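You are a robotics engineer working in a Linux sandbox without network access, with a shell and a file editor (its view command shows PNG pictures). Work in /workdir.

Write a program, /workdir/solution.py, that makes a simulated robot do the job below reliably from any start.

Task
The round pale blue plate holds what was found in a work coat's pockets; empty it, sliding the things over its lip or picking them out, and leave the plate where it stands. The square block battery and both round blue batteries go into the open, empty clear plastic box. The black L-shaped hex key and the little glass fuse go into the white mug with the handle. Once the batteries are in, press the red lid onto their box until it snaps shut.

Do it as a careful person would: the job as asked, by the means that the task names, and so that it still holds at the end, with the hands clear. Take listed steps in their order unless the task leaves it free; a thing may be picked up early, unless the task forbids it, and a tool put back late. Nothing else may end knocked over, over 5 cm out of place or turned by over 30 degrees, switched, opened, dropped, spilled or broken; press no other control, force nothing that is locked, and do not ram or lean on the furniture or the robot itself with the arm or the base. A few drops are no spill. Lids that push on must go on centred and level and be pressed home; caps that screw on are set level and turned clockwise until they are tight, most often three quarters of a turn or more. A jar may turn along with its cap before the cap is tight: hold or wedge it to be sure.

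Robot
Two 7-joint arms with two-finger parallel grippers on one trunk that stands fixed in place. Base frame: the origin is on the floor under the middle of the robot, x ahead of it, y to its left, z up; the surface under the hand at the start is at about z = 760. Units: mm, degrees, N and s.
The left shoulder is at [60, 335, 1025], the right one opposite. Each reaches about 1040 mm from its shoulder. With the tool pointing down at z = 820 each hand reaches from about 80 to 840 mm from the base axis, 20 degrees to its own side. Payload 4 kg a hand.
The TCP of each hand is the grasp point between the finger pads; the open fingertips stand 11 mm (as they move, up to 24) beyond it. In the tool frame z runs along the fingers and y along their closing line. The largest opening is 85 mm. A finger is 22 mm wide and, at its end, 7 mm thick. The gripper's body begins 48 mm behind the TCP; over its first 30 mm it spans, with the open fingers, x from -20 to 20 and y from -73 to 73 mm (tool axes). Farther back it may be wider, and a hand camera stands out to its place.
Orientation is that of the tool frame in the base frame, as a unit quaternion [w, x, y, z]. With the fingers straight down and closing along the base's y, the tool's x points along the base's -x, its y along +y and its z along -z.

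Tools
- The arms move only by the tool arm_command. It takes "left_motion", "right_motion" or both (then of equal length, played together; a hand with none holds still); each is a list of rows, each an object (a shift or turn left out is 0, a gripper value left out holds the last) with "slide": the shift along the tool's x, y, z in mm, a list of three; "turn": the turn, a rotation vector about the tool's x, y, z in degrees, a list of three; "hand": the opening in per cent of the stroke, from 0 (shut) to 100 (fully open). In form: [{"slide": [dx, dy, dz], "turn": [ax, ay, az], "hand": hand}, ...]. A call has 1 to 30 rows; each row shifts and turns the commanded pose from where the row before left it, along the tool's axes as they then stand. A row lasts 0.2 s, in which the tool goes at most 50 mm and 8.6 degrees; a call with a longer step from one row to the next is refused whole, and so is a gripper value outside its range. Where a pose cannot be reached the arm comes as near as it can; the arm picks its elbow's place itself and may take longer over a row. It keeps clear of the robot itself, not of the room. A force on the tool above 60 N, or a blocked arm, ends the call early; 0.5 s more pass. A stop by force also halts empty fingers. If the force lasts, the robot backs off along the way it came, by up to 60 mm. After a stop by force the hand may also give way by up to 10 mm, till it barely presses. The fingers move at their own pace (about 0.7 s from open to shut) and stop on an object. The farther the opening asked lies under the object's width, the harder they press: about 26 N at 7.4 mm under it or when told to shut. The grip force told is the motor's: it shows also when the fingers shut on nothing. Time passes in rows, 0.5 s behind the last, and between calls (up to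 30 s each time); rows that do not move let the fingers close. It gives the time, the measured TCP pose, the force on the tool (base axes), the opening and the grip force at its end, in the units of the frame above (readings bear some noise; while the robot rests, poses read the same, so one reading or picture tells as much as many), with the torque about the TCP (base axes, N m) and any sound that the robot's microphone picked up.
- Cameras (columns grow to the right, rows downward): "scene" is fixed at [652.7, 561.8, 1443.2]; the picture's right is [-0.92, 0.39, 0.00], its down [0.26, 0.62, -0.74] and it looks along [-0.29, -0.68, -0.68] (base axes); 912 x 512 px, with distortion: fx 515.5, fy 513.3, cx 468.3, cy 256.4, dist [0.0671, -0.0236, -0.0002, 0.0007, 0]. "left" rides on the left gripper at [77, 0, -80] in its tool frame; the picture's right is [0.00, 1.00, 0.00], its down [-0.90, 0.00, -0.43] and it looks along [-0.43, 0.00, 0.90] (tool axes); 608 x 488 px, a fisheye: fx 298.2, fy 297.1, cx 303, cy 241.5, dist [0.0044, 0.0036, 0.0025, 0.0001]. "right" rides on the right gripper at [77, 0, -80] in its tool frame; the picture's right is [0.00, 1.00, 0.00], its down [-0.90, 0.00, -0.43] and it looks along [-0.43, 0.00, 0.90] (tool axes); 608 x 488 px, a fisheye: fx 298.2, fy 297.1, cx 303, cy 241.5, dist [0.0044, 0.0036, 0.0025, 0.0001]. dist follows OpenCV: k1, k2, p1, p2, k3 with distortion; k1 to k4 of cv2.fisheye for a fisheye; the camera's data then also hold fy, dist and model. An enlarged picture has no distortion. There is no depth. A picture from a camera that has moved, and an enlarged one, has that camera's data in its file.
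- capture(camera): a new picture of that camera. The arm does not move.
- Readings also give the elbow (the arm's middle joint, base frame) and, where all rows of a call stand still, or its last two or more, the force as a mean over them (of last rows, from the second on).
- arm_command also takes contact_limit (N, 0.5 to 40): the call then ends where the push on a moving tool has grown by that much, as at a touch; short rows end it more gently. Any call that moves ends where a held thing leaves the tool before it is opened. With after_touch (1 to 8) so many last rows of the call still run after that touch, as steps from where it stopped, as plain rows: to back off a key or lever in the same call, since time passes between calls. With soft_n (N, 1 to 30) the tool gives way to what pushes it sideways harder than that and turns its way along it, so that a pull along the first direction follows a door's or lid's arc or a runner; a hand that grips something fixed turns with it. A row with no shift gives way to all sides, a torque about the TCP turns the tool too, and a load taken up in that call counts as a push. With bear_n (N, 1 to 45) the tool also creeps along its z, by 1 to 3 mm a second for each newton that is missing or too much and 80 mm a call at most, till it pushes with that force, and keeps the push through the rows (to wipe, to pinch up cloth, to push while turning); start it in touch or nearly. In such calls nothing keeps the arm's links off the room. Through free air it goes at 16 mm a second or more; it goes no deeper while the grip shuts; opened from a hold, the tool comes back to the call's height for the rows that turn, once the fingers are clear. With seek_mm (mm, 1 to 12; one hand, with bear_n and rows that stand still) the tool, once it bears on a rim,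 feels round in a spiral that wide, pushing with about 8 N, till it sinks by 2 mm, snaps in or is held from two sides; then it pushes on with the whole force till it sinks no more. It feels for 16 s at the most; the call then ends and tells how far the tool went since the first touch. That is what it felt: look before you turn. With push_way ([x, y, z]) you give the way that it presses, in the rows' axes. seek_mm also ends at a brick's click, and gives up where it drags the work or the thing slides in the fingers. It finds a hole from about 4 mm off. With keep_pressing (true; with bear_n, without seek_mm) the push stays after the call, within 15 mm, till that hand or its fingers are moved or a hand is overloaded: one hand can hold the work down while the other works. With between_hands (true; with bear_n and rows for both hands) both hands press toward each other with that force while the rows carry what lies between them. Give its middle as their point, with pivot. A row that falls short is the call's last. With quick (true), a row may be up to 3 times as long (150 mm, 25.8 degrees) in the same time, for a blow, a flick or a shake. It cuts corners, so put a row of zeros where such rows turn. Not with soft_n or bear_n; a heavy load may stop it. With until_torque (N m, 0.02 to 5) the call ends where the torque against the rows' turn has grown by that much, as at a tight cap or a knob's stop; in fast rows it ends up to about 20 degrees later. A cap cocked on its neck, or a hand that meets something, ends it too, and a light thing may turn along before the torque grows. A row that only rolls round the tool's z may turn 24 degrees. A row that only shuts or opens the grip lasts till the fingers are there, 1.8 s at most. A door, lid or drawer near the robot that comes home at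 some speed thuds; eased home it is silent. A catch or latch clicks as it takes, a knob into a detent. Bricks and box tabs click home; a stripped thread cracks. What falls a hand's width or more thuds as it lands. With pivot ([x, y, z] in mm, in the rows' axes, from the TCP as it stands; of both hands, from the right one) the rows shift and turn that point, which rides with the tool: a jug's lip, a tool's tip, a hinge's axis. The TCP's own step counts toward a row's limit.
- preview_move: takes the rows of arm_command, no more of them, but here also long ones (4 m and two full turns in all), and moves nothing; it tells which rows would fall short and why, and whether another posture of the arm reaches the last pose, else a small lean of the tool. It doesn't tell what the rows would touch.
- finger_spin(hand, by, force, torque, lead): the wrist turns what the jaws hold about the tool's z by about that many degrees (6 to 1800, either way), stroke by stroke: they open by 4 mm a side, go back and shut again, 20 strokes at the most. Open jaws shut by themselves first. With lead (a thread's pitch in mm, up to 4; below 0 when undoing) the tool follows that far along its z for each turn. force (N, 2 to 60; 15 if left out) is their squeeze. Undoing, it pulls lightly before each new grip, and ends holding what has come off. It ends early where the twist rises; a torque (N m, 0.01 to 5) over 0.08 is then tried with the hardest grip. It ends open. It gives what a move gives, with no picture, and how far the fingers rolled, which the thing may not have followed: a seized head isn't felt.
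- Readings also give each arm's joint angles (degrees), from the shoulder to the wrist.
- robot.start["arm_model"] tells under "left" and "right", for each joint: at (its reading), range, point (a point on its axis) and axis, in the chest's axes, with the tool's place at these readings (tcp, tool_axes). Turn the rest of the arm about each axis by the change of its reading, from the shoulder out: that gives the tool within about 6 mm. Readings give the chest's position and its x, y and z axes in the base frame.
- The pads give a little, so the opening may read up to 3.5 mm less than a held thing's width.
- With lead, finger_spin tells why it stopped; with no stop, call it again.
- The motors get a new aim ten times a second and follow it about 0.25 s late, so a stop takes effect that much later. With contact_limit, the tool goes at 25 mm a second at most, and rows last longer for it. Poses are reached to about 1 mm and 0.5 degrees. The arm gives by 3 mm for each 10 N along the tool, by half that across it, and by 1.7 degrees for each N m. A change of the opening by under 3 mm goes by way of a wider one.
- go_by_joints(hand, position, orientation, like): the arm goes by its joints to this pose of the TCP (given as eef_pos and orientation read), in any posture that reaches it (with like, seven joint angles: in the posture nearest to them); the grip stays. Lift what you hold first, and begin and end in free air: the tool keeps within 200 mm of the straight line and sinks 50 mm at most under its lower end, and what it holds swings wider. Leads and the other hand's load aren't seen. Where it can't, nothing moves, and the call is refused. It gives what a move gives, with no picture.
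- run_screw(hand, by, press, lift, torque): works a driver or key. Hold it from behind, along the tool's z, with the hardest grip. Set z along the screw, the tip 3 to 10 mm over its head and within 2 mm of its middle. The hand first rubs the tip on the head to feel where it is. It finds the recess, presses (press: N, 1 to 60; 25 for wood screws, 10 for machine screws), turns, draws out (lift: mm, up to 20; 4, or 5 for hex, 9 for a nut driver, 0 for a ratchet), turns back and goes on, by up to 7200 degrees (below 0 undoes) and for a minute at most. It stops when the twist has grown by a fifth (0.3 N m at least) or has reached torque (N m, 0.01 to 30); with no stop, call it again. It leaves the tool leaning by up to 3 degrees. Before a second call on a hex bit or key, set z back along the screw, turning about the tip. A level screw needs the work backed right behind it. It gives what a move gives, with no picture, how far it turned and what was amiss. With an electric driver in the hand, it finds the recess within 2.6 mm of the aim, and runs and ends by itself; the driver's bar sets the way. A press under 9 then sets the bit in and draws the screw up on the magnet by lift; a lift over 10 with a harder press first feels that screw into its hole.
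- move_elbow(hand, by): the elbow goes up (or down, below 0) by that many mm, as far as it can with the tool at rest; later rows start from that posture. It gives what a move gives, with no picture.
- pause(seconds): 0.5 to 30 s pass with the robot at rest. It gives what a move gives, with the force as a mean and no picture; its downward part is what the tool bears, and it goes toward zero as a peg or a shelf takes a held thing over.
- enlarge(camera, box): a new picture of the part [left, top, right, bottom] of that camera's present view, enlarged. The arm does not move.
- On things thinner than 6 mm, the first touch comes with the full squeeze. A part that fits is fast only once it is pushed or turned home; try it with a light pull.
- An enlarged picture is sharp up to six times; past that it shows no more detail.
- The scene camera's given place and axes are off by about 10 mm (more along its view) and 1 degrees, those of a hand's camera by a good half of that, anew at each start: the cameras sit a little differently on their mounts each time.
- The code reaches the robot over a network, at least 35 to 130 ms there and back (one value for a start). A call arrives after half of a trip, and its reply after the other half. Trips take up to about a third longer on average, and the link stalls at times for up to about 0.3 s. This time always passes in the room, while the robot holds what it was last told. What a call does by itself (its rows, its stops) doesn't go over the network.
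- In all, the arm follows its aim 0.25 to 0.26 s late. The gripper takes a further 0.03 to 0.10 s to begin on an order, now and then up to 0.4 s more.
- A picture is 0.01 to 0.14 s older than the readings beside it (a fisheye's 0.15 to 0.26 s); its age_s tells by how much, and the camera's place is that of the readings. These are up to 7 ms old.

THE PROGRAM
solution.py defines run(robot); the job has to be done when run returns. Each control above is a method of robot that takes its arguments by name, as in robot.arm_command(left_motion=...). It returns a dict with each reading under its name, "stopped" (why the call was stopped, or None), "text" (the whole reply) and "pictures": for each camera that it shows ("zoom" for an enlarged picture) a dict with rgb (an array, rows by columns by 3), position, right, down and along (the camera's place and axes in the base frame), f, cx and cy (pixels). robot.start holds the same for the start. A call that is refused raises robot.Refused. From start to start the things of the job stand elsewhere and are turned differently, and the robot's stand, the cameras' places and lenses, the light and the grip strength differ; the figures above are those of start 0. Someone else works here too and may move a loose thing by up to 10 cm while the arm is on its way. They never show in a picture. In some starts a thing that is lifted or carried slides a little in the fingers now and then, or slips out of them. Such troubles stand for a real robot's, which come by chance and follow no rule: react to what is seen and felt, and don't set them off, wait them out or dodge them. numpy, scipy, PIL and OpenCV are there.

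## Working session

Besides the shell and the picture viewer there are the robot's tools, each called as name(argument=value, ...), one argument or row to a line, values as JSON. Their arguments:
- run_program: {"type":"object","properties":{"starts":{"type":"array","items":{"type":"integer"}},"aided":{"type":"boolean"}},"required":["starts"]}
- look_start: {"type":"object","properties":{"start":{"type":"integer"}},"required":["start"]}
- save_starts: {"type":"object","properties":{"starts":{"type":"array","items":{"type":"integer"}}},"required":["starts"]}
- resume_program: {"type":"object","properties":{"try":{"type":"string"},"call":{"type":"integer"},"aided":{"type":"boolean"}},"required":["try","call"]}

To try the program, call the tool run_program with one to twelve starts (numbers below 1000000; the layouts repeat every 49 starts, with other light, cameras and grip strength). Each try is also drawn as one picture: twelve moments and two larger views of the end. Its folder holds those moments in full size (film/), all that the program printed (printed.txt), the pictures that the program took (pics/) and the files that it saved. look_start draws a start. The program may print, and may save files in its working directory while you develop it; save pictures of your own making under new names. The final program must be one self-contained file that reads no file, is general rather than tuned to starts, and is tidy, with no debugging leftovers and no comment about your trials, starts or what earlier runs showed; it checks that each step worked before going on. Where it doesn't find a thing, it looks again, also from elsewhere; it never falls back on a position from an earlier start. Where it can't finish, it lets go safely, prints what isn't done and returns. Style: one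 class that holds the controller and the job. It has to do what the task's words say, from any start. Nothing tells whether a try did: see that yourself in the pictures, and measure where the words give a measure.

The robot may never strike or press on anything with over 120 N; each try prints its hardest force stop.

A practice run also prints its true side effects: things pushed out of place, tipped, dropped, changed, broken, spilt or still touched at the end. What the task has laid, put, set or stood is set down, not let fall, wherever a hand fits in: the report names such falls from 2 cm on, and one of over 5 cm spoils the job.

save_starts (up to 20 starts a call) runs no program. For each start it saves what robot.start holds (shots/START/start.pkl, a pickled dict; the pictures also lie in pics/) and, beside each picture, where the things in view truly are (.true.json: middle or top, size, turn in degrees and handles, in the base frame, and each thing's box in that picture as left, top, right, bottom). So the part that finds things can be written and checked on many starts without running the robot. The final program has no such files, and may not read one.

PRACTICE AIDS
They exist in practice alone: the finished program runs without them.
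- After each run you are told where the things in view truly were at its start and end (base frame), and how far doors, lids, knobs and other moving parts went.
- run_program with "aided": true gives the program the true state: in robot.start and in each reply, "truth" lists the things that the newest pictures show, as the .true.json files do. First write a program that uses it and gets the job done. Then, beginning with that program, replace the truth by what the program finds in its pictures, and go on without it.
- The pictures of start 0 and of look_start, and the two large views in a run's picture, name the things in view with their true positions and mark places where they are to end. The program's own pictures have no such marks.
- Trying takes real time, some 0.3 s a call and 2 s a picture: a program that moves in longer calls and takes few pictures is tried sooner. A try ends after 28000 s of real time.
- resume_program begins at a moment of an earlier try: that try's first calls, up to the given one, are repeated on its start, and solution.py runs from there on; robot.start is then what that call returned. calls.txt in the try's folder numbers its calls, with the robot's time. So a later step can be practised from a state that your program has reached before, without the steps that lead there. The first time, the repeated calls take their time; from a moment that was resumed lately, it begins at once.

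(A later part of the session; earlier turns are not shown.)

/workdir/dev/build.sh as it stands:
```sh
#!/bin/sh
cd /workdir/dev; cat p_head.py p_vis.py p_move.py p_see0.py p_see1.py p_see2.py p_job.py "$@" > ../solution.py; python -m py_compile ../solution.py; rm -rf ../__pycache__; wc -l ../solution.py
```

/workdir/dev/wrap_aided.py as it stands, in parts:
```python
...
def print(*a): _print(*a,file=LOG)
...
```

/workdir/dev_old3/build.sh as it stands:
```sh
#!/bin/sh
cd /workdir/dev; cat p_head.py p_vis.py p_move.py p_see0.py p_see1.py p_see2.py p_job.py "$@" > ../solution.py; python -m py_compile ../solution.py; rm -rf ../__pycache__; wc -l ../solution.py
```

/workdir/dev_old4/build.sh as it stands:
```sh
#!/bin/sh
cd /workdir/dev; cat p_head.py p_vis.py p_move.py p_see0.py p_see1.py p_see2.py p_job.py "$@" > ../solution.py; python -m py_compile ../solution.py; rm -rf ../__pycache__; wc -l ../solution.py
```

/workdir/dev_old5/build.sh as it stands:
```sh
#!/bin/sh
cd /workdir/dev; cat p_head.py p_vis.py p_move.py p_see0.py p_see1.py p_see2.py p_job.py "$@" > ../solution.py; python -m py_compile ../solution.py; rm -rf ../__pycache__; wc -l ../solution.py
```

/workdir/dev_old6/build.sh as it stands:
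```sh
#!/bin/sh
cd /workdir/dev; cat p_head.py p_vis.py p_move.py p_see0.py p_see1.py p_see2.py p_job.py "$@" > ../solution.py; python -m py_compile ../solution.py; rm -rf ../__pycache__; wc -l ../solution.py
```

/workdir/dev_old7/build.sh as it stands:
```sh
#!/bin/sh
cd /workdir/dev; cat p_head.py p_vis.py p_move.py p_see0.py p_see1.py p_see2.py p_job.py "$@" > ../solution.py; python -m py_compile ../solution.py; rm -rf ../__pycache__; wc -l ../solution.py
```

```bash
cd /workdir; dev/build.sh; for s in 4 8 17 22 34 35 2 13; do echo == $s; sed -n '/DROPPED/,$p' runs/049_start$s/log.txt | grep -E '^[#!] (DROPPED|locate|again|pick|lost|regrip)' | cut -c1-175 | head -24; done
```

```text
1341 ../solution.py
== 4
! DROPPED key2 0.0 [  37.  -131.5  155.9]
! lost key [533.9 -99.1 915.9] 0.0 ['carry', 'aim_at_mug']
# locate key 40 2 [-12.4 -80.1  14.5] (95.0, 36.0, 5.0) 98 score 0.45 slope None cost 13.0 clash -0.0 pitch -20 err [-1.3  0.8] -2.0 tilt 18 z [763.0, 799.0]
# again 42_pick_r [ 0.1  1.1 -0.5] 1.1 score 0.47 err [-0.2  0.5] -0.9 tilt 18 z [763.0, 799.0]
# pick True
# regrip_key True
== 8
! DROPPED key2 0.4 [  74.8 -148.7  181.3]
! lost key [ 422.2 -217.   941.3] 0.2 ['carry', 'aim_at_mug']
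! locate key 40 4 [  12.4 -121.1    2.5] (95.0, 36.0, 5.0) 16 score 0.62 slope 15 cost 46.1 clash 6.7 pitch 20 err [-4.1  2.1] -2.2 tilt 180 z [760.0, 765.0]
# again 44_pick_r [-2.   1.8  0. ] 2.2 score 0.64 err [-2.7 -0.2] -0.0 tilt 180 z [760.0, 765.0]
! pick False
! locate key 45 4 [  12.3 -120.9    2.5] (95.0, 36.0, 5.0) 16 score 0.63 slope 15 cost 49.3 clash 6.5 pitch 20 err [-4.1  1.9] -2.4 tilt 180 z [760.0, 765.0]
# again 49_pick_r [-2.4  1.4  0. ] 2.3 score 0.64 err [-2.2 -0.2] -0.0 tilt 180 z [760.0, 765.0]
! pick False
! locate key 50 4 [  12.2 -120.9    2.5] (95.0, 36.0, 5.0) 16 score 0.62 slope 15 cost 53.4 clash 6.5 pitch 20 err [-4.1  1.9] -2.3 tilt 180 z [760.0, 765.0]
# again 54_pick_r [-3.8  1.1  0. ] 2.2 score 0.63 err [-0.8 -0.3] -0.1 tilt 180 z [760.0, 765.0]
! pick False
! locate key 55 4 [  12.1 -121.1    2.5] (95.0, 36.0, 5.0) 16 score 0.62 slope 15 cost 52.1 clash 6.6 pitch 20 err [-4.   2.1] -2.4 tilt 180 z [760.0, 765.0]
# again 59_pick_r [-3.8  1.1  0. ] 2.4 score 0.64 err [-0.8 -0.1] 0.0 tilt 180 z [760.0, 765.0]
! pick False
! locate key 60 4 [  12.2 -120.7    2.5] (95.0, 36.0, 5.0) 16 score 0.63 slope 15 cost 52.3 clash 6.7 pitch 20 err [-4.1  1.8] -2.1 tilt 180 z [760.0, 765.0]
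# again 64_pick_r [-2.4  1.3  0. ] 2.1 score 0.64 err [-2.2 -0.1] -0.0 tilt 180 z [760.0, 765.0]
! pick False
! locate key 65 4 [  12.3 -120.8    2.5] (95.0, 36.0, 5.0) 16 score 0.63 slope 15 cost 57.6 clash 6.6 pitch 20 err [-4.1  2. ] -2.3 tilt 180 z [760.0, 765.0]
# again 69_pick_r [-3.8  1.3  0. ] 2.1 score 0.65 err [-0.8 -0.4] -0.2 tilt 180 z [760.0, 765.0]
# again 70_pick_r [1.9 0.5 0. ] 0.1 score 0.65 err [-2.7 -0.3] -0.1 tilt 180 z [760.0, 765.0]
! pick False
== 17
! DROPPED key2 0.0 [115.7 -67.1 153.9]
! lost key [462.5 -85.4 913.9] 0.0 ['carry', 'aim_at_mug']
! locate key 40 4 [ 121.4 -104.2    2.5] (95.0, 36.0, 5.0) 216 score 0.73 slope None cost 5.9 clash -0.0 pitch -20 err [-1.6  0.2] -0.4 tilt 0 z [760.0, 765.0]
! again 44_pick_r
! pick False
! locate key 45 4 [ 121.6 -104.3    2.5] (95.0, 36.0, 5.0) 216 score 0.73 slope None cost 5.8 clash -0.0 pitch -20 err [-1.6  0.2] -0.5 tilt 0 z [760.0, 765.0]
! again 49_pick_r
# pick True
# regrip_key True
== 22
! DROPPED key2 0.6 [ -12.  -213.5  193.5]
! lost key [ 386.4 -180.7  953.5] 0.0 ['carry', 'aim_at_mug']
! locate key 40 4 [  79.  -243.4    2.5] (95.0, 36.0, 5.0) 340 score 0.64 slope 5 cost 13.0 clash -0.0 pitch 20 err [-3.9  0.2] -1.4 tilt 13 z [759.0, 786.0]
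# again 44_pick_r [2.6 0.1 0. ] 1.4 score 0.74 err [-6.4 -0.8] -0.0 tilt 13 z [759.0, 786.0]
! pick False
! locate key 45 4 [  79.1 -243.3    2.5] (95.0, 36.0, 5.0) 340 score 0.65 slope 5 cost 13.1 clash -0.0 pitch 20 err [-3.9  0. ] -1.1 tilt 12 z [760.0, 785.0]
# again 49_pick_r [0.7 0.2 0. ] 1.3 score 0.77 err [-4.5 -0.4] 0.2 tilt 12 z [760.0, 785.0]
# pick True
# locate key 51 2 [-1.1  1.7  6.8] (95.0, 36.0, 5.0) 161 score 0.75 slope None cost 0.4 clash -0.0 pitch 20 err [-1.3 -0.4] 0.0 tilt 0 z [764.0, 770.0]
# again 53_pick_r [0.7 0.1 0. ] 0.2 score 0.76 err [-2.  -0.7] 0.2 tilt 0 z [764.0, 770.0]
# pick True
# regrip_key True
== 34
! DROPPED key2 0.2 [  73.9 -134.3  167.7]
! lost key [ 421.9 -153.3  927.7] 0.3 ['carry', 'aim_at_mug']
! locate key 40 4 [  28.8 -133.8    2.5] (95.0, 36.0, 5.0) 144 score 0.72 slope 20 cost 76.7 clash 25.4 pitch 20 err [-1.8 -2.1] -0.5 tilt 147 z [746.0, 797.0]
! pick False
! locate key 44 4 [  28.6 -133.9    2.5] (95.0, 36.0, 5.0) 145 score 0.73 slope 20 cost 77.5 clash 25.6 pitch 20 err [-1.8 -1.9] -0.5 tilt 147 z [746.0, 797.0]
! pick False
! locate key 48 4 [  28.6 -133.7    2.5] (95.0, 36.0, 5.0) 144 score 0.72 slope 20 cost 77.3 clash 25.6 pitch 20 err [-1.8 -2.1] -0.7 tilt 147 z [746.0, 797.0]
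! pick False
! locate key 52 4 [  28.6 -133.7    2.5] (95.0, 36.0, 5.0) 145 score 0.72 slope 20 cost 77.0 clash 25.5 pitch 20 err [-1.8 -2. ] -0.5 tilt 147 z [746.0, 797.0]
! pick False
! locate key 56 4 [  27.8 -133.2    2.5] (95.0, 36.0, 5.0) 144 score 0.72 slope 20 cost 77.5 clash 25.6 pitch 20 err [-0.7 -1.9] -0.6 tilt 147 z [746.0, 797.0]
! pick False
! locate key 60 4 [  24.4 -132.     2.5] (95.0, 36.0, 5.0) 145 score 0.72 slope 15 cost 80.0 clash 26.5 pitch 20 err [ 2.5 -1.2] -0.1 tilt 147 z [746.0, 797.0]
! pick False
== 35
! DROPPED key2 -0.4 [ 94.  -94.8 105. ]
! lost key [ 491.2 -113.3  865. ] 0.0 ['carry', 'aim_at_mug']
! locate key 40 4 [  67.9 -110.5    2.5] (95.0, 36.0, 5.0) 181 score 0.65 slope 10 cost 0.4 clash -0.0 pitch -20 err [ 1.9 -0.5] -1.1 tilt 161 z [757.0, 795.0]
# again 44_pick_r [ 2.5 -0.8  0. ] 0.9 score 0.82 err [-0.6  0.4] -0.2 tilt 161 z [757.0, 795.0]
# pick True
# locate key 46 2 [-1.   3.8  6.8] (95.0, 36.0, 5.0) 179 score 0.73 slope None cost 0.4 clash -0.0 pitch -20 err [-0.5  0.7] -0.3 tilt 180 z [764.0, 770.0]
! again 48_pick_r
! pick False
# locate key 49 2 [-1.   3.7  6.8] (95.0, 36.0, 5.0) 179 score 0.72 slope None cost 0.4 clash -0.0 pitch -20 err [-0.5  0.7] -0.4 tilt 180 z [764.0, 770.0]
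! again 51_pick_r
# pick True
# regrip_key True
== 2
! DROPPED key2 -0.4 [  34.1 -133.1  106.4]
! lost key [ 431.4 -151.8  866.4] 0.0 ['carry', 'aim_at_mug']
! locate key 40 4 [  14.3 -134.4    2.5] (95.0, 36.0, 5.0) 139 score 0.73 slope 20 cost 0.3 clash -0.0 pitch 20 err [-1.6 -1.7] -0.6 tilt 145 z [745.0, 797.0]
# again 44_pick_r [-1.2  1.1  0. ] 0.2 score 0.77 err [-0.  -1.7] -0.4 tilt 145 z [745.0, 797.0]
# pick True
# locate key 46 2 [6.8 1.8 6.8] (95.0, 36.0, 5.0) 136 score 0.81 slope None cost 0.3 clash -0.0 pitch 20 err [-0.9  0.2] -0.3 tilt 180 z [764.0, 769.0]
# again 48_pick_r [-0.3  0.8  0. ] -0.0 score 0.83 err [-0.2 -0.2] -0.3 tilt 180 z [764.0, 769.0]
# pick True
# regrip_key True
== 13
! DROPPED key2 0.4 [  63.3 -182.3  180.9]
! lost key [ 409.5 -200.6  940.9] 0.0 ['carry', 'aim_at_mug']
! locate key 40 4 [  79.1 -245.7    2.5] (95.0, 36.0, 5.0) 104 score 0.54 slope 5 cost 37.0 clash 12.2 pitch 20 err [1.6 0.9] -0.8 tilt 0 z [760.0, 765.0]
# again 44_pick_r [-0.3 -2.1  0. ] 1.2 score 0.80 err [-0.4  1.7] 0.4 tilt 0 z [760.0, 765.0]
# pick True
# locate key 46 2 [ 0.2 -2.9  6.8] (95.0, 36.0, 5.0) 105 score 0.82 slope None cost 0.2 clash -0.0 pitch 20 err [-0.5  1.2] -0.4 tilt 0 z [764.0, 769.0]
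# again 48_pick_r [-0.1 -0.   0. ] 0.1 score 0.79 err [-0.5  1.2] -0.4 tilt 0 z [764.0, 769.0]
# pick True
# regrip_key True
```

```bash
cd /workdir; awk 'length>120{print FILENAME": "FNR}' solution.py; dev/build.sh wrap_log.py; python -c "print([123*49+k for k in (8,17,23,24,32,35,4,12,25,29,10,16)])"
```

```text
1417 ../solution.py
[6035, 6044, 6050, 6051, 6059, 6062, 6031, 6039, 6052, 6056, 6037, 6043]
```

run_program(
  starts=[6035,6044,6050,6051,6059,6062,6031,6039,6052,6056,6037,6043],
)

```text
start 6035: the program ran to its end; ended at 430 s after 283 calls; force stops 0; side effects: none; picture: runs/050_start6035/film.png
truly, at the start (base frame, mm): block battery middle [379.0, -103.0, 788.0], turned -90.0 degrees; food box middle [440.0, 240.0, 797.0], turned -90.0 degrees; aa battery middle [328.0, -44.0, 771.0], turned -94.0 degrees; aa battery middle [297.0, -82.0, 772.0], turned -88.0 degrees; glass fuse middle [389.0, -33.0, 767.0], turned -90.0 degrees; mug middle [368.0, -268.0, 807.0], turned 130.0 degrees; hex key middle [351.0, -70.0, 767.0], turned 0.0 degrees; lid middle [560.0, -150.0, 778.0], turned -90.0 degrees; plate middle [347.0, -68.0, 774.0], turned -90.0 degrees; black extension lead middle [401.0, 72.0, 765.0]; kitchen scale tare button middle [484.0, -395.0, 779.0], slid to -0.0 (shut 0.0, open 2.0); extension lead coupler middle [482.0, -21.0, 768.0], turned -57.0 degrees; tweezer leaf middle [290.0, 261.0, 767.0], turned to 3.2 degrees (shut 3.0, open 0.0); kitchen scale middle [570.0, -340.0, 769.0], turned -90.0 degrees; bent tweezers middle [295.0, 269.0, 763.0], turned 41.0 degrees; brown wire middle [229.0, -131.0, 762.0]
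truly, at the end (base frame, mm): food box middle [440.0, 240.0, 796.0], turned -90.0 degrees; aa battery middle [443.0, 259.0, 777.0], turned 0.0 degrees; aa battery middle [443.0, 231.0, 777.0], turned 0.0 degrees; glass fuse middle [378.0, -293.0, 770.0], turned -75.0 degrees; mug middle [368.0, -268.0, 807.0], turned 130.0 degrees; hex key middle [368.0, -288.0, 810.0], turned 65.0 degrees; lid middle [440.0, 240.0, 826.0], turned -89.0 degrees; kitchen scale tare button middle [484.0, -395.0, 779.0], slid to -0.0 (shut 0.0, open 2.0); used cotton swab middle [409.0, 387.0, 765.0], turned -69.0 degrees; syringe middle [423.0, 427.0, 771.0], turned -4.0 degrees; battery bracket middle [338.0, 371.0, 770.0], turned -90.0 degrees; syringe plunger middle [424.0, 461.0, 774.0], slid to -0.0 (shut 0.0, open 42.0); silicone repair mat middle [368.0, 378.0, 763.0], turned -90.0 degrees; sensor ribbon middle [311.0, 403.0, 775.0]; flex bracket middle [336.0, 338.0, 770.0], turned -90.0 degrees; used cotton swab middle [370.0, 449.0, 765.0], turned 147.0 degrees
truly, parts that move: kitchen scale tare button slides from 0 (shut) to 2 (open) mm: -0 at the start, -0 to -0 on the way, -0 at the end; tweezer leaf turns from 3 (shut) to 0 (open) degrees: 3.2 at the start, 3.2 to 3.2 on the way, 3.2 at the end; screwdriver swivel cap turns from 0 (shut) to 360 (open) degrees: 0 at the start, 0 to 0 on the way, 0 at the end; syringe plunger slides from 0 (shut) to 42 (open) mm: -0 at the start, -0 to -0 on the way, -0 at the end
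Done.

start 6044: the program ran to its end; ended at 406 s after 280 calls; force stops 0; side effects: none; picture: runs/050_start6044/film.png
truly, at the start (base frame, mm): block battery middle [379.0, -53.0, 788.0], turned -90.0 degrees; food box middle [440.0, 290.0, 797.0], turned -90.0 degrees; aa battery middle [328.0, 6.0, 771.0], turned -94.0 degrees; aa battery middle [297.0, -32.0, 772.0], turned -88.0 degrees; glass fuse middle [389.0, 17.0, 767.0], turned -90.0 degrees; mug middle [370.0, -236.0, 807.0], turned -91.0 degrees; hex key middle [351.0, -20.0, 767.0], turned 0.0 degrees; lid middle [560.0, -100.0, 778.0], turned -90.0 degrees; plate middle [347.0, -18.0, 774.0], turned -90.0 degrees; extension lead coupler middle [482.0, 29.0, 768.0], turned -57.0 degrees; extension lead plug middle [523.0, 61.0, 768.0], turned -51.0 degrees; spudger middle [564.0, 362.0, 762.0], turned -81.0 degrees; kitchen scale middle [570.0, -290.0, 769.0], turned -90.0 degrees; flex bracket middle [336.0, 388.0, 770.0], turned -90.0 degrees; clean cotton swab middle [623.0, 273.0, 762.0], turned -4.0 degrees; kitchen scale tare button middle [484.0, -345.0, 779.0], slid to -0.0 (shut 0.0, open 2.0)
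truly, at the end (base frame, mm): mug middle [370.0, -236.0, 807.0], turned -91.0 degrees; hex key middle [361.0, -227.0, 811.0], turned 74.0 degrees; lid middle [440.0, 290.0, 826.0], turned -90.0 degrees; kitchen scale tare button middle [484.0, -345.0, 779.0], slid to -0.0 (shut 0.0, open 2.0); flex bracket middle [336.0, 388.0, 770.0], turned -90.0 degrees; used cotton swab middle [409.0, 437.0, 765.0], turned -69.0 degrees; silicone repair mat middle [368.0, 428.0, 763.0], turned -90.0 degrees; opened phone middle [307.0, 397.0, 767.0], turned -90.0 degrees; sensor ribbon middle [311.0, 453.0, 775.0]; screen flex cable middle [294.0, 378.0, 770.0], turned -90.0 degrees; board flex cable middle [293.0, 399.0, 770.0], turned -90.0 degrees; phone battery middle [295.0, 397.0, 768.0], turned -90.0 degrees; used cotton swab middle [370.0, 498.0, 765.0], turned 147.0 degrees; tweezer leaf middle [290.0, 311.0, 767.0], turned to 3.2 degrees (shut 3.0, open 0.0); bent tweezers middle [295.0, 319.0, 763.0], turned 41.0 degrees; charging port plate middle [247.0, 382.0, 769.0], turned -90.0 degrees
truly, parts that move: kitchen scale tare button slides from 0 (shut) to 2 (open) mm: -0 at the start, -0 to -0 on the way, -0 at the end; tweezer leaf turns from 3 (shut) to 0 (open) degrees: 3.2 at the start, 3.2 to 3.2 on the way, 3.2 at the end; screwdriver swivel cap turns from 0 (shut) to 360 (open) degrees: 0 at the start, 0 to 0 on the way, 0 at the end
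Done.

start 6050: the program ran to its end; ended at 400 s after 265 calls; force stops 0; side effects: none; picture: runs/050_start6050/film.png
truly, at the start (base frame, mm): block battery middle [379.0, -53.0, 788.0], turned -90.0 degrees; food box middle [440.0, 290.0, 797.0], turned -90.0 degrees; aa battery middle [328.0, 6.0, 771.0], turned -94.0 degrees; aa battery middle [297.0, -32.0, 772.0], turned -88.0 degrees; glass fuse middle [389.0, 17.0, 767.0], turned -90.0 degrees; mug middle [377.0, -218.0, 807.0], turned 90.0 degrees; hex key middle [351.0, -20.0, 767.0], turned 0.0 degrees; lid middle [560.0, -100.0, 778.0], turned -90.0 degrees; plate middle [347.0, -18.0, 774.0], turned -90.0 degrees; kitchen scale tare button middle [484.0, -345.0, 779.0], slid to -0.0 (shut 0.0, open 2.0); tweezer leaf middle [290.0, 311.0, 767.0], turned to 3.2 degrees (shut 3.0, open 0.0); kitchen scale middle [570.0, -290.0, 769.0], turned -90.0 degrees; bent tweezers middle [295.0, 319.0, 763.0], turned 41.0 degrees; old toothbrush middle [248.0, 251.0, 771.0], turned -79.0 degrees; extension lead coupler middle [482.0, 29.0, 768.0], turned -57.0 degrees; flex bracket middle [336.0, 388.0, 770.0], turned -90.0 degrees
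truly, at the end (base frame, mm): food box middle [440.0, 289.0, 796.0], turned -90.0 degrees; aa battery middle [444.0, 306.0, 777.0], turned 0.0 degrees; glass fuse middle [395.0, -241.0, 770.0], turned -93.0 degrees; mug middle [377.0, -218.0, 807.0], turned 91.0 degrees; hex key middle [368.0, -246.0, 810.0], turned 70.0 degrees; lid middle [440.0, 289.0, 826.0], turned -90.0 degrees; kitchen scale tare button middle [484.0, -345.0, 779.0], slid to -0.0 (shut 0.0, open 2.0); flex bracket middle [336.0, 388.0, 770.0], turned -90.0 degrees; used cotton swab middle [409.0, 437.0, 765.0], turned -69.0 degrees; silicone repair mat middle [368.0, 428.0, 763.0], turned -90.0 degrees; opened phone middle [307.0, 397.0, 767.0], turned -90.0 degrees; sensor ribbon middle [311.0, 453.0, 775.0]; screen flex cable middle [294.0, 378.0, 770.0], turned -90.0 degrees; board flex cable middle [293.0, 399.0, 770.0], turned -90.0 degrees; syringe middle [423.0, 477.0, 771.0], turned -4.0 degrees; phone battery middle [295.0, 397.0, 768.0], turned -90.0 degrees
truly, parts that move: kitchen scale tare button slides from 0 (shut) to 2 (open) mm: -0 at the start, -0 to -0 on the way, -0 at the end; tweezer leaf turns from 3 (shut) to 0 (open) degrees: 3.2 at the start, 3.2 to 3.2 on the way, 3.2 at the end; screwdriver swivel cap turns from 0 (shut) to 360 (open) degrees: 0 at the start, 0 to 0 on the way, 0 at the end; syringe plunger slides from 0 (shut) to 42 (open) mm: -0 at the start, -0 to -0 on the way, -0 at the end
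Done.

start 6051: the program ran to its end; ended at 536 s after 355 calls; force stops 0; side effects: none; picture: runs/050_start6051/film.png
truly, at the start (base frame, mm): block battery middle [379.0, -53.0, 788.0], turned -90.0 degrees; food box middle [440.0, 290.0, 797.0], turned -90.0 degrees; aa battery middle [328.0, 6.0, 771.0], turned -94.0 degrees; aa battery middle [297.0, -32.0, 772.0], turned -88.0 degrees; glass fuse middle [389.0, 17.0, 767.0], turned -90.0 degrees; mug middle [324.0, -229.0, 807.0], turned -54.0 degrees; hex key middle [351.0, -20.0, 767.0], turned 0.0 degrees; lid middle [560.0, -100.0, 778.0], turned -90.0 degrees; plate middle [347.0, -18.0, 774.0], turned -90.0 degrees; extension lead coupler middle [482.0, 29.0, 768.0], turned -57.0 degrees; extension lead plug middle [523.0, 61.0, 768.0], turned -51.0 degrees; kitchen scale middle [570.0, -290.0, 769.0], turned -90.0 degrees; kitchen scale tare button middle [484.0, -345.0, 779.0], slid to -0.0 (shut 0.0, open 2.0); brown wire middle [229.0, -81.0, 762.0]; black extension lead middle [401.0, 122.0, 765.0]; tweezer leaf middle [290.0, 311.0, 767.0], turned to 3.2 degrees (shut 3.0, open 0.0)
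truly, at the end (base frame, mm): food box middle [439.0, 289.0, 796.0], turned -90.0 degrees; mug middle [324.0, -229.0, 807.0], turned -54.0 degrees; hex key middle [303.0, -223.0, 810.0], turned 69.0 degrees; lid middle [439.0, 289.0, 826.0], turned -90.0 degrees; kitchen scale tare button middle [484.0, -345.0, 779.0], slid to -0.0 (shut 0.0, open 2.0); flex bracket middle [336.0, 388.0, 770.0], turned -90.0 degrees; silicone repair mat middle [368.0, 428.0, 763.0], turned -90.0 degrees; opened phone middle [307.0, 398.0, 767.0], turned -90.0 degrees; sensor ribbon middle [311.0, 453.0, 775.0]; screen flex cable middle [293.0, 378.0, 770.0], turned -90.0 degrees; board flex cable middle [293.0, 399.0, 770.0], turned -90.0 degrees; syringe middle [423.0, 476.0, 771.0], turned -4.0 degrees; phone battery middle [294.0, 397.0, 768.0], turned -90.0 degrees; syringe plunger middle [424.0, 511.0, 774.0], slid to -0.0 (shut 0.0, open 42.0); used cotton swab middle [370.0, 498.0, 765.0], turned 147.0 degrees; tweezer leaf middle [290.0, 311.0, 767.0], turned to 3.2 degrees (shut 3.0, open 0.0)
truly, parts that move: kitchen scale tare button slides from 0 (shut) to 2 (open) mm: -0 at the start, -0 to -0 on the way, -0 at the end; tweezer leaf turns from 3 (shut) to 0 (open) degrees: 3.2 at the start, 3.2 to 3.2 on the way, 3.2 at the end; screwdriver swivel cap turns from 0 (shut) to 360 (open) degrees: 0 at the start, 0 to 0 on the way, 0 at the end; syringe plunger slides from 0 (shut) to 42 (open) mm: -0 at the start, -0 to -0 on the way, -0 at the end
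Done.

start 6059: the program ran to its end; ended at 443 s after 304 calls; force stops 0; side effects: none; picture: runs/050_start6059/film.png
truly, at the start (base frame, mm): block battery middle [379.0, -53.0, 788.0], turned -90.0 degrees; food box middle [440.0, 290.0, 797.0], turned -90.0 degrees; aa battery middle [328.0, 6.0, 771.0], turned -94.0 degrees; aa battery middle [297.0, -32.0, 772.0], turned -88.0 degrees; glass fuse middle [389.0, 17.0, 767.0], turned -90.0 degrees; mug middle [375.0, -257.0, 807.0], turned -104.0 degrees; hex key middle [351.0, -20.0, 767.0], turned 0.0 degrees; lid middle [560.0, -100.0, 778.0], turned -90.0 degrees; plate middle [347.0, -18.0, 774.0], turned -90.0 degrees; extension lead coupler middle [482.0, 29.0, 768.0], turned -57.0 degrees; extension lead plug middle [523.0, 61.0, 768.0], turned -51.0 degrees; black extension lead middle [401.0, 122.0, 765.0]; kitchen scale middle [570.0, -290.0, 769.0], turned -90.0 degrees; brown wire middle [229.0, -81.0, 762.0]; white wire middle [222.0, -88.0, 762.0]; kitchen scale tare button middle [484.0, -345.0, 779.0], slid to -0.0 (shut 0.0, open 2.0)
truly, at the end (base frame, mm): food box middle [441.0, 290.0, 796.0], turned -90.0 degrees; glass fuse middle [374.0, -252.0, 770.0], turned -88.0 degrees; mug middle [375.0, -257.0, 807.0], turned -104.0 degrees; hex key middle [370.0, -248.0, 811.0], turned 75.0 degrees; lid middle [441.0, 290.0, 827.0], turned -90.0 degrees; kitchen scale tare button middle [484.0, -345.0, 779.0], slid to -0.0 (shut 0.0, open 2.0); flex bracket middle [336.0, 388.0, 770.0], turned -90.0 degrees; battery bracket middle [339.0, 421.0, 770.0], turned -90.0 degrees; used cotton swab middle [409.0, 437.0, 765.0], turned -69.0 degrees; silicone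 repair mat middle [368.0, 428.0, 763.0], turned -90.0 degrees; opened phone middle [307.0, 397.0, 767.0], turned -90.0 degrees; sensor ribbon middle [311.0, 453.0, 775.0]; screen flex cable middle [294.0, 378.0, 770.0], turned -90.0 degrees; board flex cable middle [293.0, 399.0, 770.0], turned -90.0 degrees; syringe middle [423.0, 477.0, 771.0], turned -4.0 degrees; phone battery middle [295.0, 397.0, 768.0], turned -90.0 degrees
truly, parts that move: kitchen scale tare button slides from 0 (shut) to 2 (open) mm: -0 at the start, -0 to -0 on the way, -0 at the end; tweezer leaf turns from 3 (shut) to 0 (open) degrees: 3.2 at the start, 3.2 to 3.2 on the way, 3.2 at the end; screwdriver swivel cap turns from 0 (shut) to 360 (open) degrees: 0 at the start, 0 to 0 on the way, 0 at the end; syringe plunger slides from 0 (shut) to 42 (open) mm: -0 at the start, -0 to -0 on the way, -0 at the end
Done.

start 6062: the program ran to its end; ended at 414 s after 280 calls; force stops 0; side effects: none; picture: runs/050_start6062/film.png
truly, at the start (base frame, mm): block battery middle [429.0, -53.0, 788.0], turned -90.0 degrees; food box middle [490.0, 290.0, 797.0], turned -90.0 degrees; aa battery middle [378.0, 6.0, 771.0], turned -94.0 degrees; aa battery middle [347.0, -32.0, 772.0], turned -88.0 degrees; glass fuse middle [439.0, 17.0, 767.0], turned -90.0 degrees; mug middle [348.0, -214.0, 807.0], turned -100.0 degrees; hex key middle [401.0, -20.0, 767.0], turned 0.0 degrees; black extension lead middle [451.0, 122.0, 765.0]; old toothbrush middle [298.0, 251.0, 771.0], turned -79.0 degrees; precision screwdriver middle [277.0, 184.0, 772.0], turned 10.0 degrees; cross bit middle [274.0, 242.0, 775.0], turned 10.0 degrees; thin black cable middle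 [323.0, 100.0, 763.0]; tweezer leaf middle [340.0, 311.0, 767.0], turned to 3.2 degrees (shut 3.0, open 0.0); screwdriver swivel cap middle [280.0, 117.0, 769.0], turned to 0.0 degrees (shut 0.0, open 360.0); bent tweezers middle [345.0, 319.0, 763.0], turned 41.0 degrees; extension lead plug middle [573.0, 61.0, 768.0], turned -51.0 degrees
truly, at the end (base frame, mm): food box middle [490.0, 290.0, 796.0], turned -90.0 degrees; glass fuse middle [348.0, -206.0, 770.0], turned -73.0 degrees; mug middle [348.0, -214.0, 807.0], turned -100.0 degrees; hex key middle [342.0, -205.0, 810.0], turned 71.0 degrees; lid middle [491.0, 290.0, 827.0], turned -90.0 degrees; flex bracket middle [386.0, 388.0, 770.0], turned -90.0 degrees; battery bracket middle [389.0, 421.0, 770.0], turned -90.0 degrees; screen flex cable middle [344.0, 378.0, 770.0], turned -90.0 degrees; board flex cable middle [343.0, 399.0, 770.0], turned -90.0 degrees; sensor ribbon middle [361.0, 453.0, 775.0]; opened phone middle [357.0, 397.0, 767.0], turned -90.0 degrees; phone battery middle [345.0, 397.0, 768.0], turned -90.0 degrees; silicone repair mat middle [418.0, 428.0, 763.0], turned -90.0 degrees; used cotton swab middle [459.0, 437.0, 765.0], turned -69.0 degrees; tweezer leaf middle [340.0, 311.0, 767.0], turned to 3.2 degrees (shut 3.0, open 0.0); charging port plate middle [297.0, 382.0, 769.0], turned -90.0 degrees
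truly, parts that move: tweezer leaf turns from 3 (shut) to 0 (open) degrees: 3.2 at the start, 3.2 to 3.2 on the way, 3.2 at the end; screwdriver swivel cap turns from 0 (shut) to 360 (open) degrees: 0 at the start, 0 to 0 on the way, 0 at the end; kitchen scale tare button slides from 0 (shut) to 2 (open) mm: -0 at the start, -0 to -0 on the way, -0 at the end; syringe plunger slides from 0 (shut) to 42 (open) mm: -0 at the start, -0 to -0 on the way, -0 at the end
Done.

start 6031: the program ran to its end; ended at 421 s after 273 calls; force stops 0; side effects: none; picture: runs/050_start6031/film.png
truly, at the start (base frame, mm): block battery middle [529.0, -3.0, 788.0], turned -90.0 degrees; food box middle [590.0, 340.0, 797.0], turned -90.0 degrees; aa battery middle [478.0, 56.0, 771.0], turned -94.0 degrees; aa battery middle [447.0, 18.0, 772.0], turned -88.0 degrees; glass fuse middle [539.0, 67.0, 767.0], turned -90.0 degrees; mug middle [405.0, -309.0, 807.0], turned 91.0 degrees; hex key middle [501.0, 30.0, 767.0], turned 0.0 degrees; old toothbrush middle [398.0, 301.0, 771.0], turned -79.0 degrees; precision screwdriver middle [377.0, 234.0, 772.0], turned 10.0 degrees; white wire middle [372.0, -38.0, 762.0]; red wire tangle middle [359.0, -32.0, 762.0], turned -89.0 degrees; brown wire middle [379.0, -31.0, 762.0]; screwdriver swivel cap middle [380.0, 167.0, 769.0], turned to 0.0 degrees (shut 0.0, open 360.0); tweezer leaf middle [440.0, 361.0, 767.0], turned to 3.2 degrees (shut 3.0, open 0.0); bent tweezers middle [445.0, 369.0, 763.0], turned 41.0 degrees; thin black cable middle [423.0, 150.0, 763.0]
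truly, at the end (base frame, mm): food box middle [590.0, 340.0, 796.0], turned -90.0 degrees; glass fuse middle [411.0, -343.0, 770.0], turned -52.0 degrees; mug middle [404.0, -310.0, 807.0], turned 93.0 degrees; hex key middle [394.0, -337.0, 810.0], turned 69.0 degrees; charging port plate middle [396.0, 432.0, 769.0], turned -90.0 degrees; tweezer leaf middle [440.0, 361.0, 767.0], turned to 3.2 degrees (shut 3.0, open 0.0); screen flex cable middle [443.0, 428.0, 770.0], turned -90.0 degrees; old toothbrush middle [398.0, 301.0, 771.0], turned -79.0 degrees; bent tweezers middle [445.0, 369.0, 763.0], turned 41.0 degrees; cross bit middle [374.0, 292.0, 775.0], turned 10.0 degrees; speaker module middle [394.0, 447.0, 767.0], turned -90.0 degrees; board flex cable middle [443.0, 449.0, 770.0], turned -90.0 degrees; phone battery middle [445.0, 447.0, 768.0], turned -90.0 degrees; lid middle [590.0, 340.0, 826.0], turned -90.0 degrees; flex bracket middle [486.0, 438.0, 770.0], turned -90.0 degrees; opened phone middle [457.0, 447.0, 767.0], turned -90.0 degrees
truly, parts that move: screwdriver swivel cap turns from 0 (shut) to 360 (open) degrees: 0 at the start, 0 to 0 on the way, 0 at the end; tweezer leaf turns from 3 (shut) to 0 (open) degrees: 3.2 at the start, 3.2 to 3.2 on the way, 3.2 at the end; kitchen scale tare button slides from 0 (shut) to 2 (open) mm: -0 at the start, -0 to -0 on the way, -0 at the end
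Done.

start 6039: the program ran to its end; ended at 413 s after 282 calls; force stops 0; side effects: none; picture: runs/050_start6039/film.png
truly, at the start (base frame, mm): block battery middle [579.0, -53.0, 788.0], turned -90.0 degrees; food box middle [655.0, 289.0, 797.0], turned -96.0 degrees; aa battery middle [528.0, 6.0, 771.0], turned -94.0 degrees; aa battery middle [497.0, -32.0, 772.0], turned -88.0 degrees; glass fuse middle [589.0, 17.0, 767.0], turned -90.0 degrees; mug middle [480.0, -341.0, 807.0], turned -19.0 degrees; hex key middle [551.0, -20.0, 767.0], turned 0.0 degrees; precision screwdriver middle [427.0, 184.0, 772.0], turned 10.0 degrees; screwdriver swivel cap middle [430.0, 117.0, 769.0], turned to 0.0 degrees (shut 0.0, open 360.0); white wire middle [422.0, -88.0, 762.0]; old toothbrush middle [448.0, 251.0, 771.0], turned -79.0 degrees; red wire tangle middle [408.0, -82.0, 762.0], turned -89.0 degrees; brown wire middle [429.0, -81.0, 762.0]; thin black cable middle [473.0, 100.0, 763.0]; tweezer leaf middle [490.0, 311.0, 767.0], turned to 3.2 degrees (shut 3.0, open 0.0); bent tweezers middle [495.0, 319.0, 763.0], turned 41.0 degrees
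truly, at the end (base frame, mm): food box middle [655.0, 289.0, 796.0], turned -96.0 degrees; glass fuse middle [464.0, -351.0, 770.0], turned -97.0 degrees; mug middle [480.0, -341.0, 807.0], turned -19.0 degrees; hex key middle [452.0, -344.0, 810.0], turned 68.0 degrees; charging port plate middle [447.0, 382.0, 769.0], turned -90.0 degrees; speaker module middle [444.0, 397.0, 767.0], turned -90.0 degrees; screen flex cable middle [494.0, 378.0, 770.0], turned -90.0 degrees; board flex cable middle [493.0, 399.0, 770.0], turned -90.0 degrees; phone battery middle [495.0, 397.0, 768.0], turned -90.0 degrees; sensor ribbon middle [511.0, 453.0, 775.0]; tweezer leaf middle [490.0, 311.0, 767.0], turned to 3.2 degrees (shut 3.0, open 0.0); bent tweezers middle [495.0, 319.0, 763.0], turned 41.0 degrees; opened phone middle [507.0, 397.0, 767.0], turned -90.0 degrees; cross bit middle [424.0, 242.0, 775.0], turned 10.0 degrees; old toothbrush middle [448.0, 251.0, 771.0], turned -79.0 degrees; flex bracket middle [536.0, 388.0, 770.0], turned -90.0 degrees
truly, parts that move: screwdriver swivel cap turns from 0 (shut) to 360 (open) degrees: 0 at the start, 0 to 0 on the way, 0 at the end; tweezer leaf turns from 3 (shut) to 0 (open) degrees: 3.2 at the start, 3.2 to 3.2 on the way, 3.2 at the end; kitchen scale tare button slides from 0 (shut) to 2 (open) mm: -0 at the start, -0 to -0 on the way, -0 at the end
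Done.

start 6052: the program ran to its end; ended at 430 s after 276 calls; force stops 0; side effects: none; picture: runs/050_start6052/film.png
truly, at the start (base frame, mm): block battery middle [579.0, -53.0, 788.0], turned -90.0 degrees; food box middle [640.0, 290.0, 797.0], turned -90.0 degrees; aa battery middle [528.0, 6.0, 771.0], turned -94.0 degrees; aa battery middle [497.0, -32.0, 772.0], turned -88.0 degrees; glass fuse middle [589.0, 17.0, 767.0], turned -90.0 degrees; mug middle [470.0, -335.0, 807.0], turned -48.0 degrees; hex key middle [551.0, -20.0, 767.0], turned 0.0 degrees; cross bit middle [424.0, 242.0, 775.0], turned 10.0 degrees; old toothbrush middle [448.0, 251.0, 771.0], turned -79.0 degrees; tweezer leaf middle [490.0, 311.0, 767.0], turned to 3.2 degrees (shut 3.0, open 0.0); bent tweezers middle [495.0, 319.0, 763.0], turned 41.0 degrees; screen flex cable middle [494.0, 378.0, 770.0], turned -90.0 degrees; white wire middle [422.0, -88.0, 762.0]; brown wire middle [429.0, -81.0, 762.0]; precision screwdriver middle [427.0, 184.0, 772.0], turned 10.0 degrees; red wire tangle middle [408.0, -82.0, 762.0], turned -89.0 degrees
truly, at the end (base frame, mm): food box middle [641.0, 290.0, 796.0], turned -90.0 degrees; glass fuse middle [462.0, -327.0, 770.0], turned -92.0 degrees; mug middle [470.0, -335.0, 807.0], turned -48.0 degrees; hex key middle [449.0, -325.0, 807.0], turned 65.0 degrees; charging port plate middle [447.0, 382.0, 769.0], turned -90.0 degrees; speaker module middle [444.0, 397.0, 767.0], turned -90.0 degrees; screen flex cable middle [494.0, 378.0, 770.0], turned -90.0 degrees; board flex cable middle [493.0, 399.0, 770.0], turned -90.0 degrees; phone battery middle [495.0, 397.0, 768.0], turned -90.0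 degrees; sensor ribbon middle [511.0, 453.0, 775.0]; tweezer leaf middle [490.0, 311.0, 767.0], turned to 3.2 degrees (shut 3.0, open 0.0); bent tweezers middle [495.0, 319.0, 763.0], turned 41.0 degrees; opened phone middle [507.0, 397.0, 767.0], turned -90.0 degrees; cross bit middle [424.0, 242.0, 775.0], turned 10.0 degrees; old toothbrush middle [448.0, 251.0, 771.0], turned -79.0 degrees; flex bracket middle [536.0, 388.0, 770.0], turned -90.0 degrees
truly, parts that move: tweezer leaf turns from 3 (shut) to 0 (open) degrees: 3.2 at the start, 3.2 to 3.2 on the way, 3.2 at the end; kitchen scale tare button slides from 0 (shut) to 2 (open) mm: -0 at the start, -0 to -0 on the way, -0 at the end; screwdriver swivel cap turns from 0 (shut) to 360 (open) degrees: 0 at the start, 0 to 0 on the way, 0 at the end
Done.

start 6056: the program ran to its end; ended at 590 s after 384 calls; force stops 0; side effects: none; picture: runs/050_start6056/film.png
truly, at the start (base frame, mm): block battery middle [579.0, -53.0, 788.0], turned -90.0 degrees; food box middle [640.0, 290.0, 797.0], turned -90.0 degrees; aa battery middle [528.0, 6.0, 771.0], turned -94.0 degrees; aa battery middle [497.0, -32.0, 772.0], turned -88.0 degrees; glass fuse middle [589.0, 17.0, 767.0], turned -90.0 degrees; mug middle [515.0, -336.0, 807.0], turned -49.0 degrees; hex key middle [551.0, -20.0, 767.0], turned 0.0 degrees; white wire middle [422.0, -88.0, 762.0]; brown wire middle [429.0, -81.0, 762.0]; red wire tangle middle [408.0, -82.0, 762.0], turned -89.0 degrees; precision screwdriver middle [427.0, 184.0, 772.0], turned 10.0 degrees; screwdriver swivel cap middle [430.0, 117.0, 769.0], turned to 0.0 degrees (shut 0.0, open 360.0); old toothbrush middle [448.0, 251.0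, 771.0], turned -79.0 degrees; thin black cable middle [473.0, 100.0, 763.0]; plate middle [547.0, -18.0, 774.0], turned -90.0 degrees; tweezer leaf middle [490.0, 311.0, 767.0], turned to 3.2 degrees (shut 3.0, open 0.0)
truly, at the end (base frame, mm): food box middle [641.0, 290.0, 796.0], turned -90.0 degrees; glass fuse middle [495.0, -331.0, 770.0], turned -93.0 degrees; mug middle [515.0, -336.0, 807.0], turned -50.0 degrees; hex key middle [490.0, -325.0, 810.0], turned 43.0 degrees; charging port plate middle [447.0, 382.0, 769.0], turned -90.0 degrees; speaker module middle [444.0, 397.0, 767.0], turned -90.0 degrees; screen flex cable middle [494.0, 378.0, 770.0], turned -90.0 degrees; board flex cable middle [493.0, 399.0, 770.0], turned -90.0 degrees; phone battery middle [495.0, 397.0, 768.0], turned -90.0 degrees; sensor ribbon middle [511.0, 453.0, 775.0]; tweezer leaf middle [490.0, 311.0, 767.0], turned to 3.2 degrees (shut 3.0, open 0.0); bent tweezers middle [495.0, 319.0, 763.0], turned 41.0 degrees; opened phone middle [507.0, 397.0, 767.0], turned -90.0 degrees; cross bit middle [424.0, 242.0, 775.0], turned 10.0 degrees; old toothbrush middle [448.0, 251.0, 771.0], turned -79.0 degrees; flex bracket middle [536.0, 388.0, 770.0], turned -90.0 degrees
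truly, parts that move: screwdriver swivel cap turns from 0 (shut) to 360 (open) degrees: 0 at the start, 0 to 0 on the way, 0 at the end; tweezer leaf turns from 3 (shut) to 0 (open) degrees: 3.2 at the start, 3.2 to 3.2 on the way, 3.2 at the end; kitchen scale tare button slides from 0 (shut) to 2 (open) mm: -0 at the start, -0 to -0 on the way, -0 at the end
Done.

start 6037: the program ran to its end; ended at 414 s after 274 calls; force stops 0; side effects: none; picture: runs/050_start6037/film.png
truly, at the start (base frame, mm): block battery middle [379.0, -53.0, 788.0], turned -90.0 degrees; food box middle [422.0, 295.0, 796.0], turned -179.0 degrees; aa battery middle [328.0, 8.0, 771.0], turned -94.0 degrees; aa battery middle [297.0, -32.0, 772.0], turned -88.0 degrees; glass fuse middle [389.0, 17.0, 767.0], turned -90.0 degrees; mug middle [303.0, -271.0, 807.0], turned -102.0 degrees; hex key middle [351.0, -20.0, 767.0], turned 0.0 degrees; lid middle [560.0, -100.0, 778.0], turned -90.0 degrees; plate middle [347.0, -18.0, 774.0], turned -90.0 degrees; kitchen scale tare button middle [484.0, -345.0, 779.0], slid to -0.0 (shut 0.0, open 2.0); kitchen scale middle [570.0, -290.0, 769.0], turned -90.0 degrees; extension lead coupler middle [482.0, 29.0, 768.0], turned -57.0 degrees; brown wire middle [229.0, -81.0, 762.0]; white wire middle [222.0, -88.0, 762.0]; red wire tangle middle [208.0, -82.0, 762.0], turned -89.0 degrees; extension lead plug middle [523.0, 61.0, 768.0], turned -51.0 degrees
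truly, at the end (base frame, mm): glass fuse middle [299.0, -261.0, 770.0], turned -83.0 degrees; mug middle [303.0, -271.0, 807.0], turned -102.0 degrees; hex key middle [298.0, -261.0, 810.0], turned 69.0 degrees; lid middle [421.0, 295.0, 825.0], turned 2.0 degrees; kitchen scale tare button middle [484.0, -345.0, 779.0], slid to -0.0 (shut 0.0, open 2.0); flex bracket middle [336.0, 388.0, 770.0], turned -90.0 degrees; battery bracket middle [339.0, 421.0, 770.0], turned -90.0 degrees; used cotton swab middle [409.0, 437.0, 765.0], turned -69.0 degrees; silicone repair mat middle [368.0, 428.0, 763.0], turned -90.0 degrees; opened phone middle [307.0, 397.0, 767.0], turned -90.0 degrees; sensor ribbon middle [311.0, 453.0, 775.0]; screen flex cable middle [294.0, 378.0, 770.0], turned -90.0 degrees; board flex cable middle [293.0, 399.0, 770.0], turned -90.0 degrees; syringe middle [423.0, 477.0, 771.0], turned -4.0 degrees; phone battery middle [295.0, 397.0, 768.0], turned -90.0 degrees; syringe plunger middle [424.0, 511.0, 774.0], slid to -0.0 (shut 0.0, open 42.0)
truly, parts that move: kitchen scale tare button slides from 0 (shut) to 2 (open) mm: -0 at the start, -0 to -0 on the way, -0 at the end; tweezer leaf turns from 3 (shut) to 0 (open) degrees: 3.2 at the start, 3.2 to 3.2 on the way, 3.2 at the end; screwdriver swivel cap turns from 0 (shut) to 360 (open) degrees: 0 at the start, 0 to 0 on the way, 0 at the end; syringe plunger slides from 0 (shut) to 42 (open) mm: -0 at the start, -0 to -0 on the way, -0 at the end
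Done.

start 6043: the program ran to its end; ended at 452 s after 312 calls; force stops 0; side effects: none; picture: runs/050_start6043/film.png
truly, at the start (base frame, mm): block battery middle [379.0, -53.0, 788.0], turned -90.0 degrees; food box middle [455.0, 296.0, 797.0], turned 171.0 degrees; aa battery middle [328.0, 8.0, 771.0], turned -94.0 degrees; aa battery middle [297.0, -32.0, 772.0], turned -88.0 degrees; glass fuse middle [389.0, 17.0, 767.0], turned -90.0 degrees; mug middle [333.0, -325.0, 807.0], turned 27.0 degrees; hex key middle [351.0, -20.0, 767.0], turned 0.0 degrees; lid middle [560.0, -100.0, 778.0], turned -90.0 degrees; kitchen scale tare button middle [484.0, -345.0, 779.0], slid to -0.0 (shut 0.0, open 2.0); plate middle [347.0, -18.0, 774.0], turned -90.0 degrees; kitchen scale middle [570.0, -290.0, 769.0], turned -90.0 degrees; extension lead coupler middle [482.0, 29.0, 768.0], turned -57.0 degrees; brown wire middle [229.0, -81.0, 762.0]; white wire middle [222.0, -88.0, 762.0]; red wire tangle middle [208.0, -82.0, 762.0], turned -89.0 degrees; black extension lead middle [401.0, 122.0, 765.0]
truly, at the end (base frame, mm): food box middle [455.0, 296.0, 796.0], turned 171.0 degrees; glass fuse middle [315.0, -339.0, 770.0], turned -92.0 degrees; mug middle [333.0, -325.0, 807.0], turned 28.0 degrees; hex key middle [307.0, -336.0, 808.0], turned 65.0 degrees; lid middle [455.0, 296.0, 826.0], turned -9.0 degrees; kitchen scale tare button middle [484.0, -345.0, 779.0], slid to -0.0 (shut 0.0, open 2.0); flex bracket middle [336.0, 388.0, 770.0], turned -90.0 degrees; used cotton swab middle [409.0, 437.0, 765.0], turned -69.0 degrees; silicone repair mat middle [368.0, 428.0, 763.0], turned -90.0 degrees; opened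 phone middle [307.0, 397.0, 767.0], turned -90.0 degrees; sensor ribbon middle [311.0, 453.0, 775.0]; screen flex cable middle [294.0, 378.0, 770.0], turned -90.0 degrees; board flex cable middle [293.0, 399.0, 770.0], turned -90.0 degrees; syringe middle [423.0, 477.0, 771.0], turned -4.0 degrees; phone battery middle [295.0, 397.0, 768.0], turned -90.0 degrees; syringe plunger middle [424.0, 511.0, 774.0], slid to -0.0 (shut 0.0, open 42.0)
truly, parts that move: kitchen scale tare button slides from 0 (shut) to 2 (open) mm: -0 at the start, -0 to -0 on the way, -0 at the end; tweezer leaf turns from 3 (shut) to 0 (open) degrees: 3.2 at the start, 3.2 to 3.2 on the way, 3.2 at the end; screwdriver swivel cap turns from 0 (shut) to 360 (open) degrees: 0 at the start, 0 to 0 on the way, 0 at the end; syringe plunger slides from 0 (shut) to 42 (open) mm: -0 at the start, -0 to -0 on the way, -0 at the end
Not done: the block battery into the box (set down there, but not seen afterwards)
```

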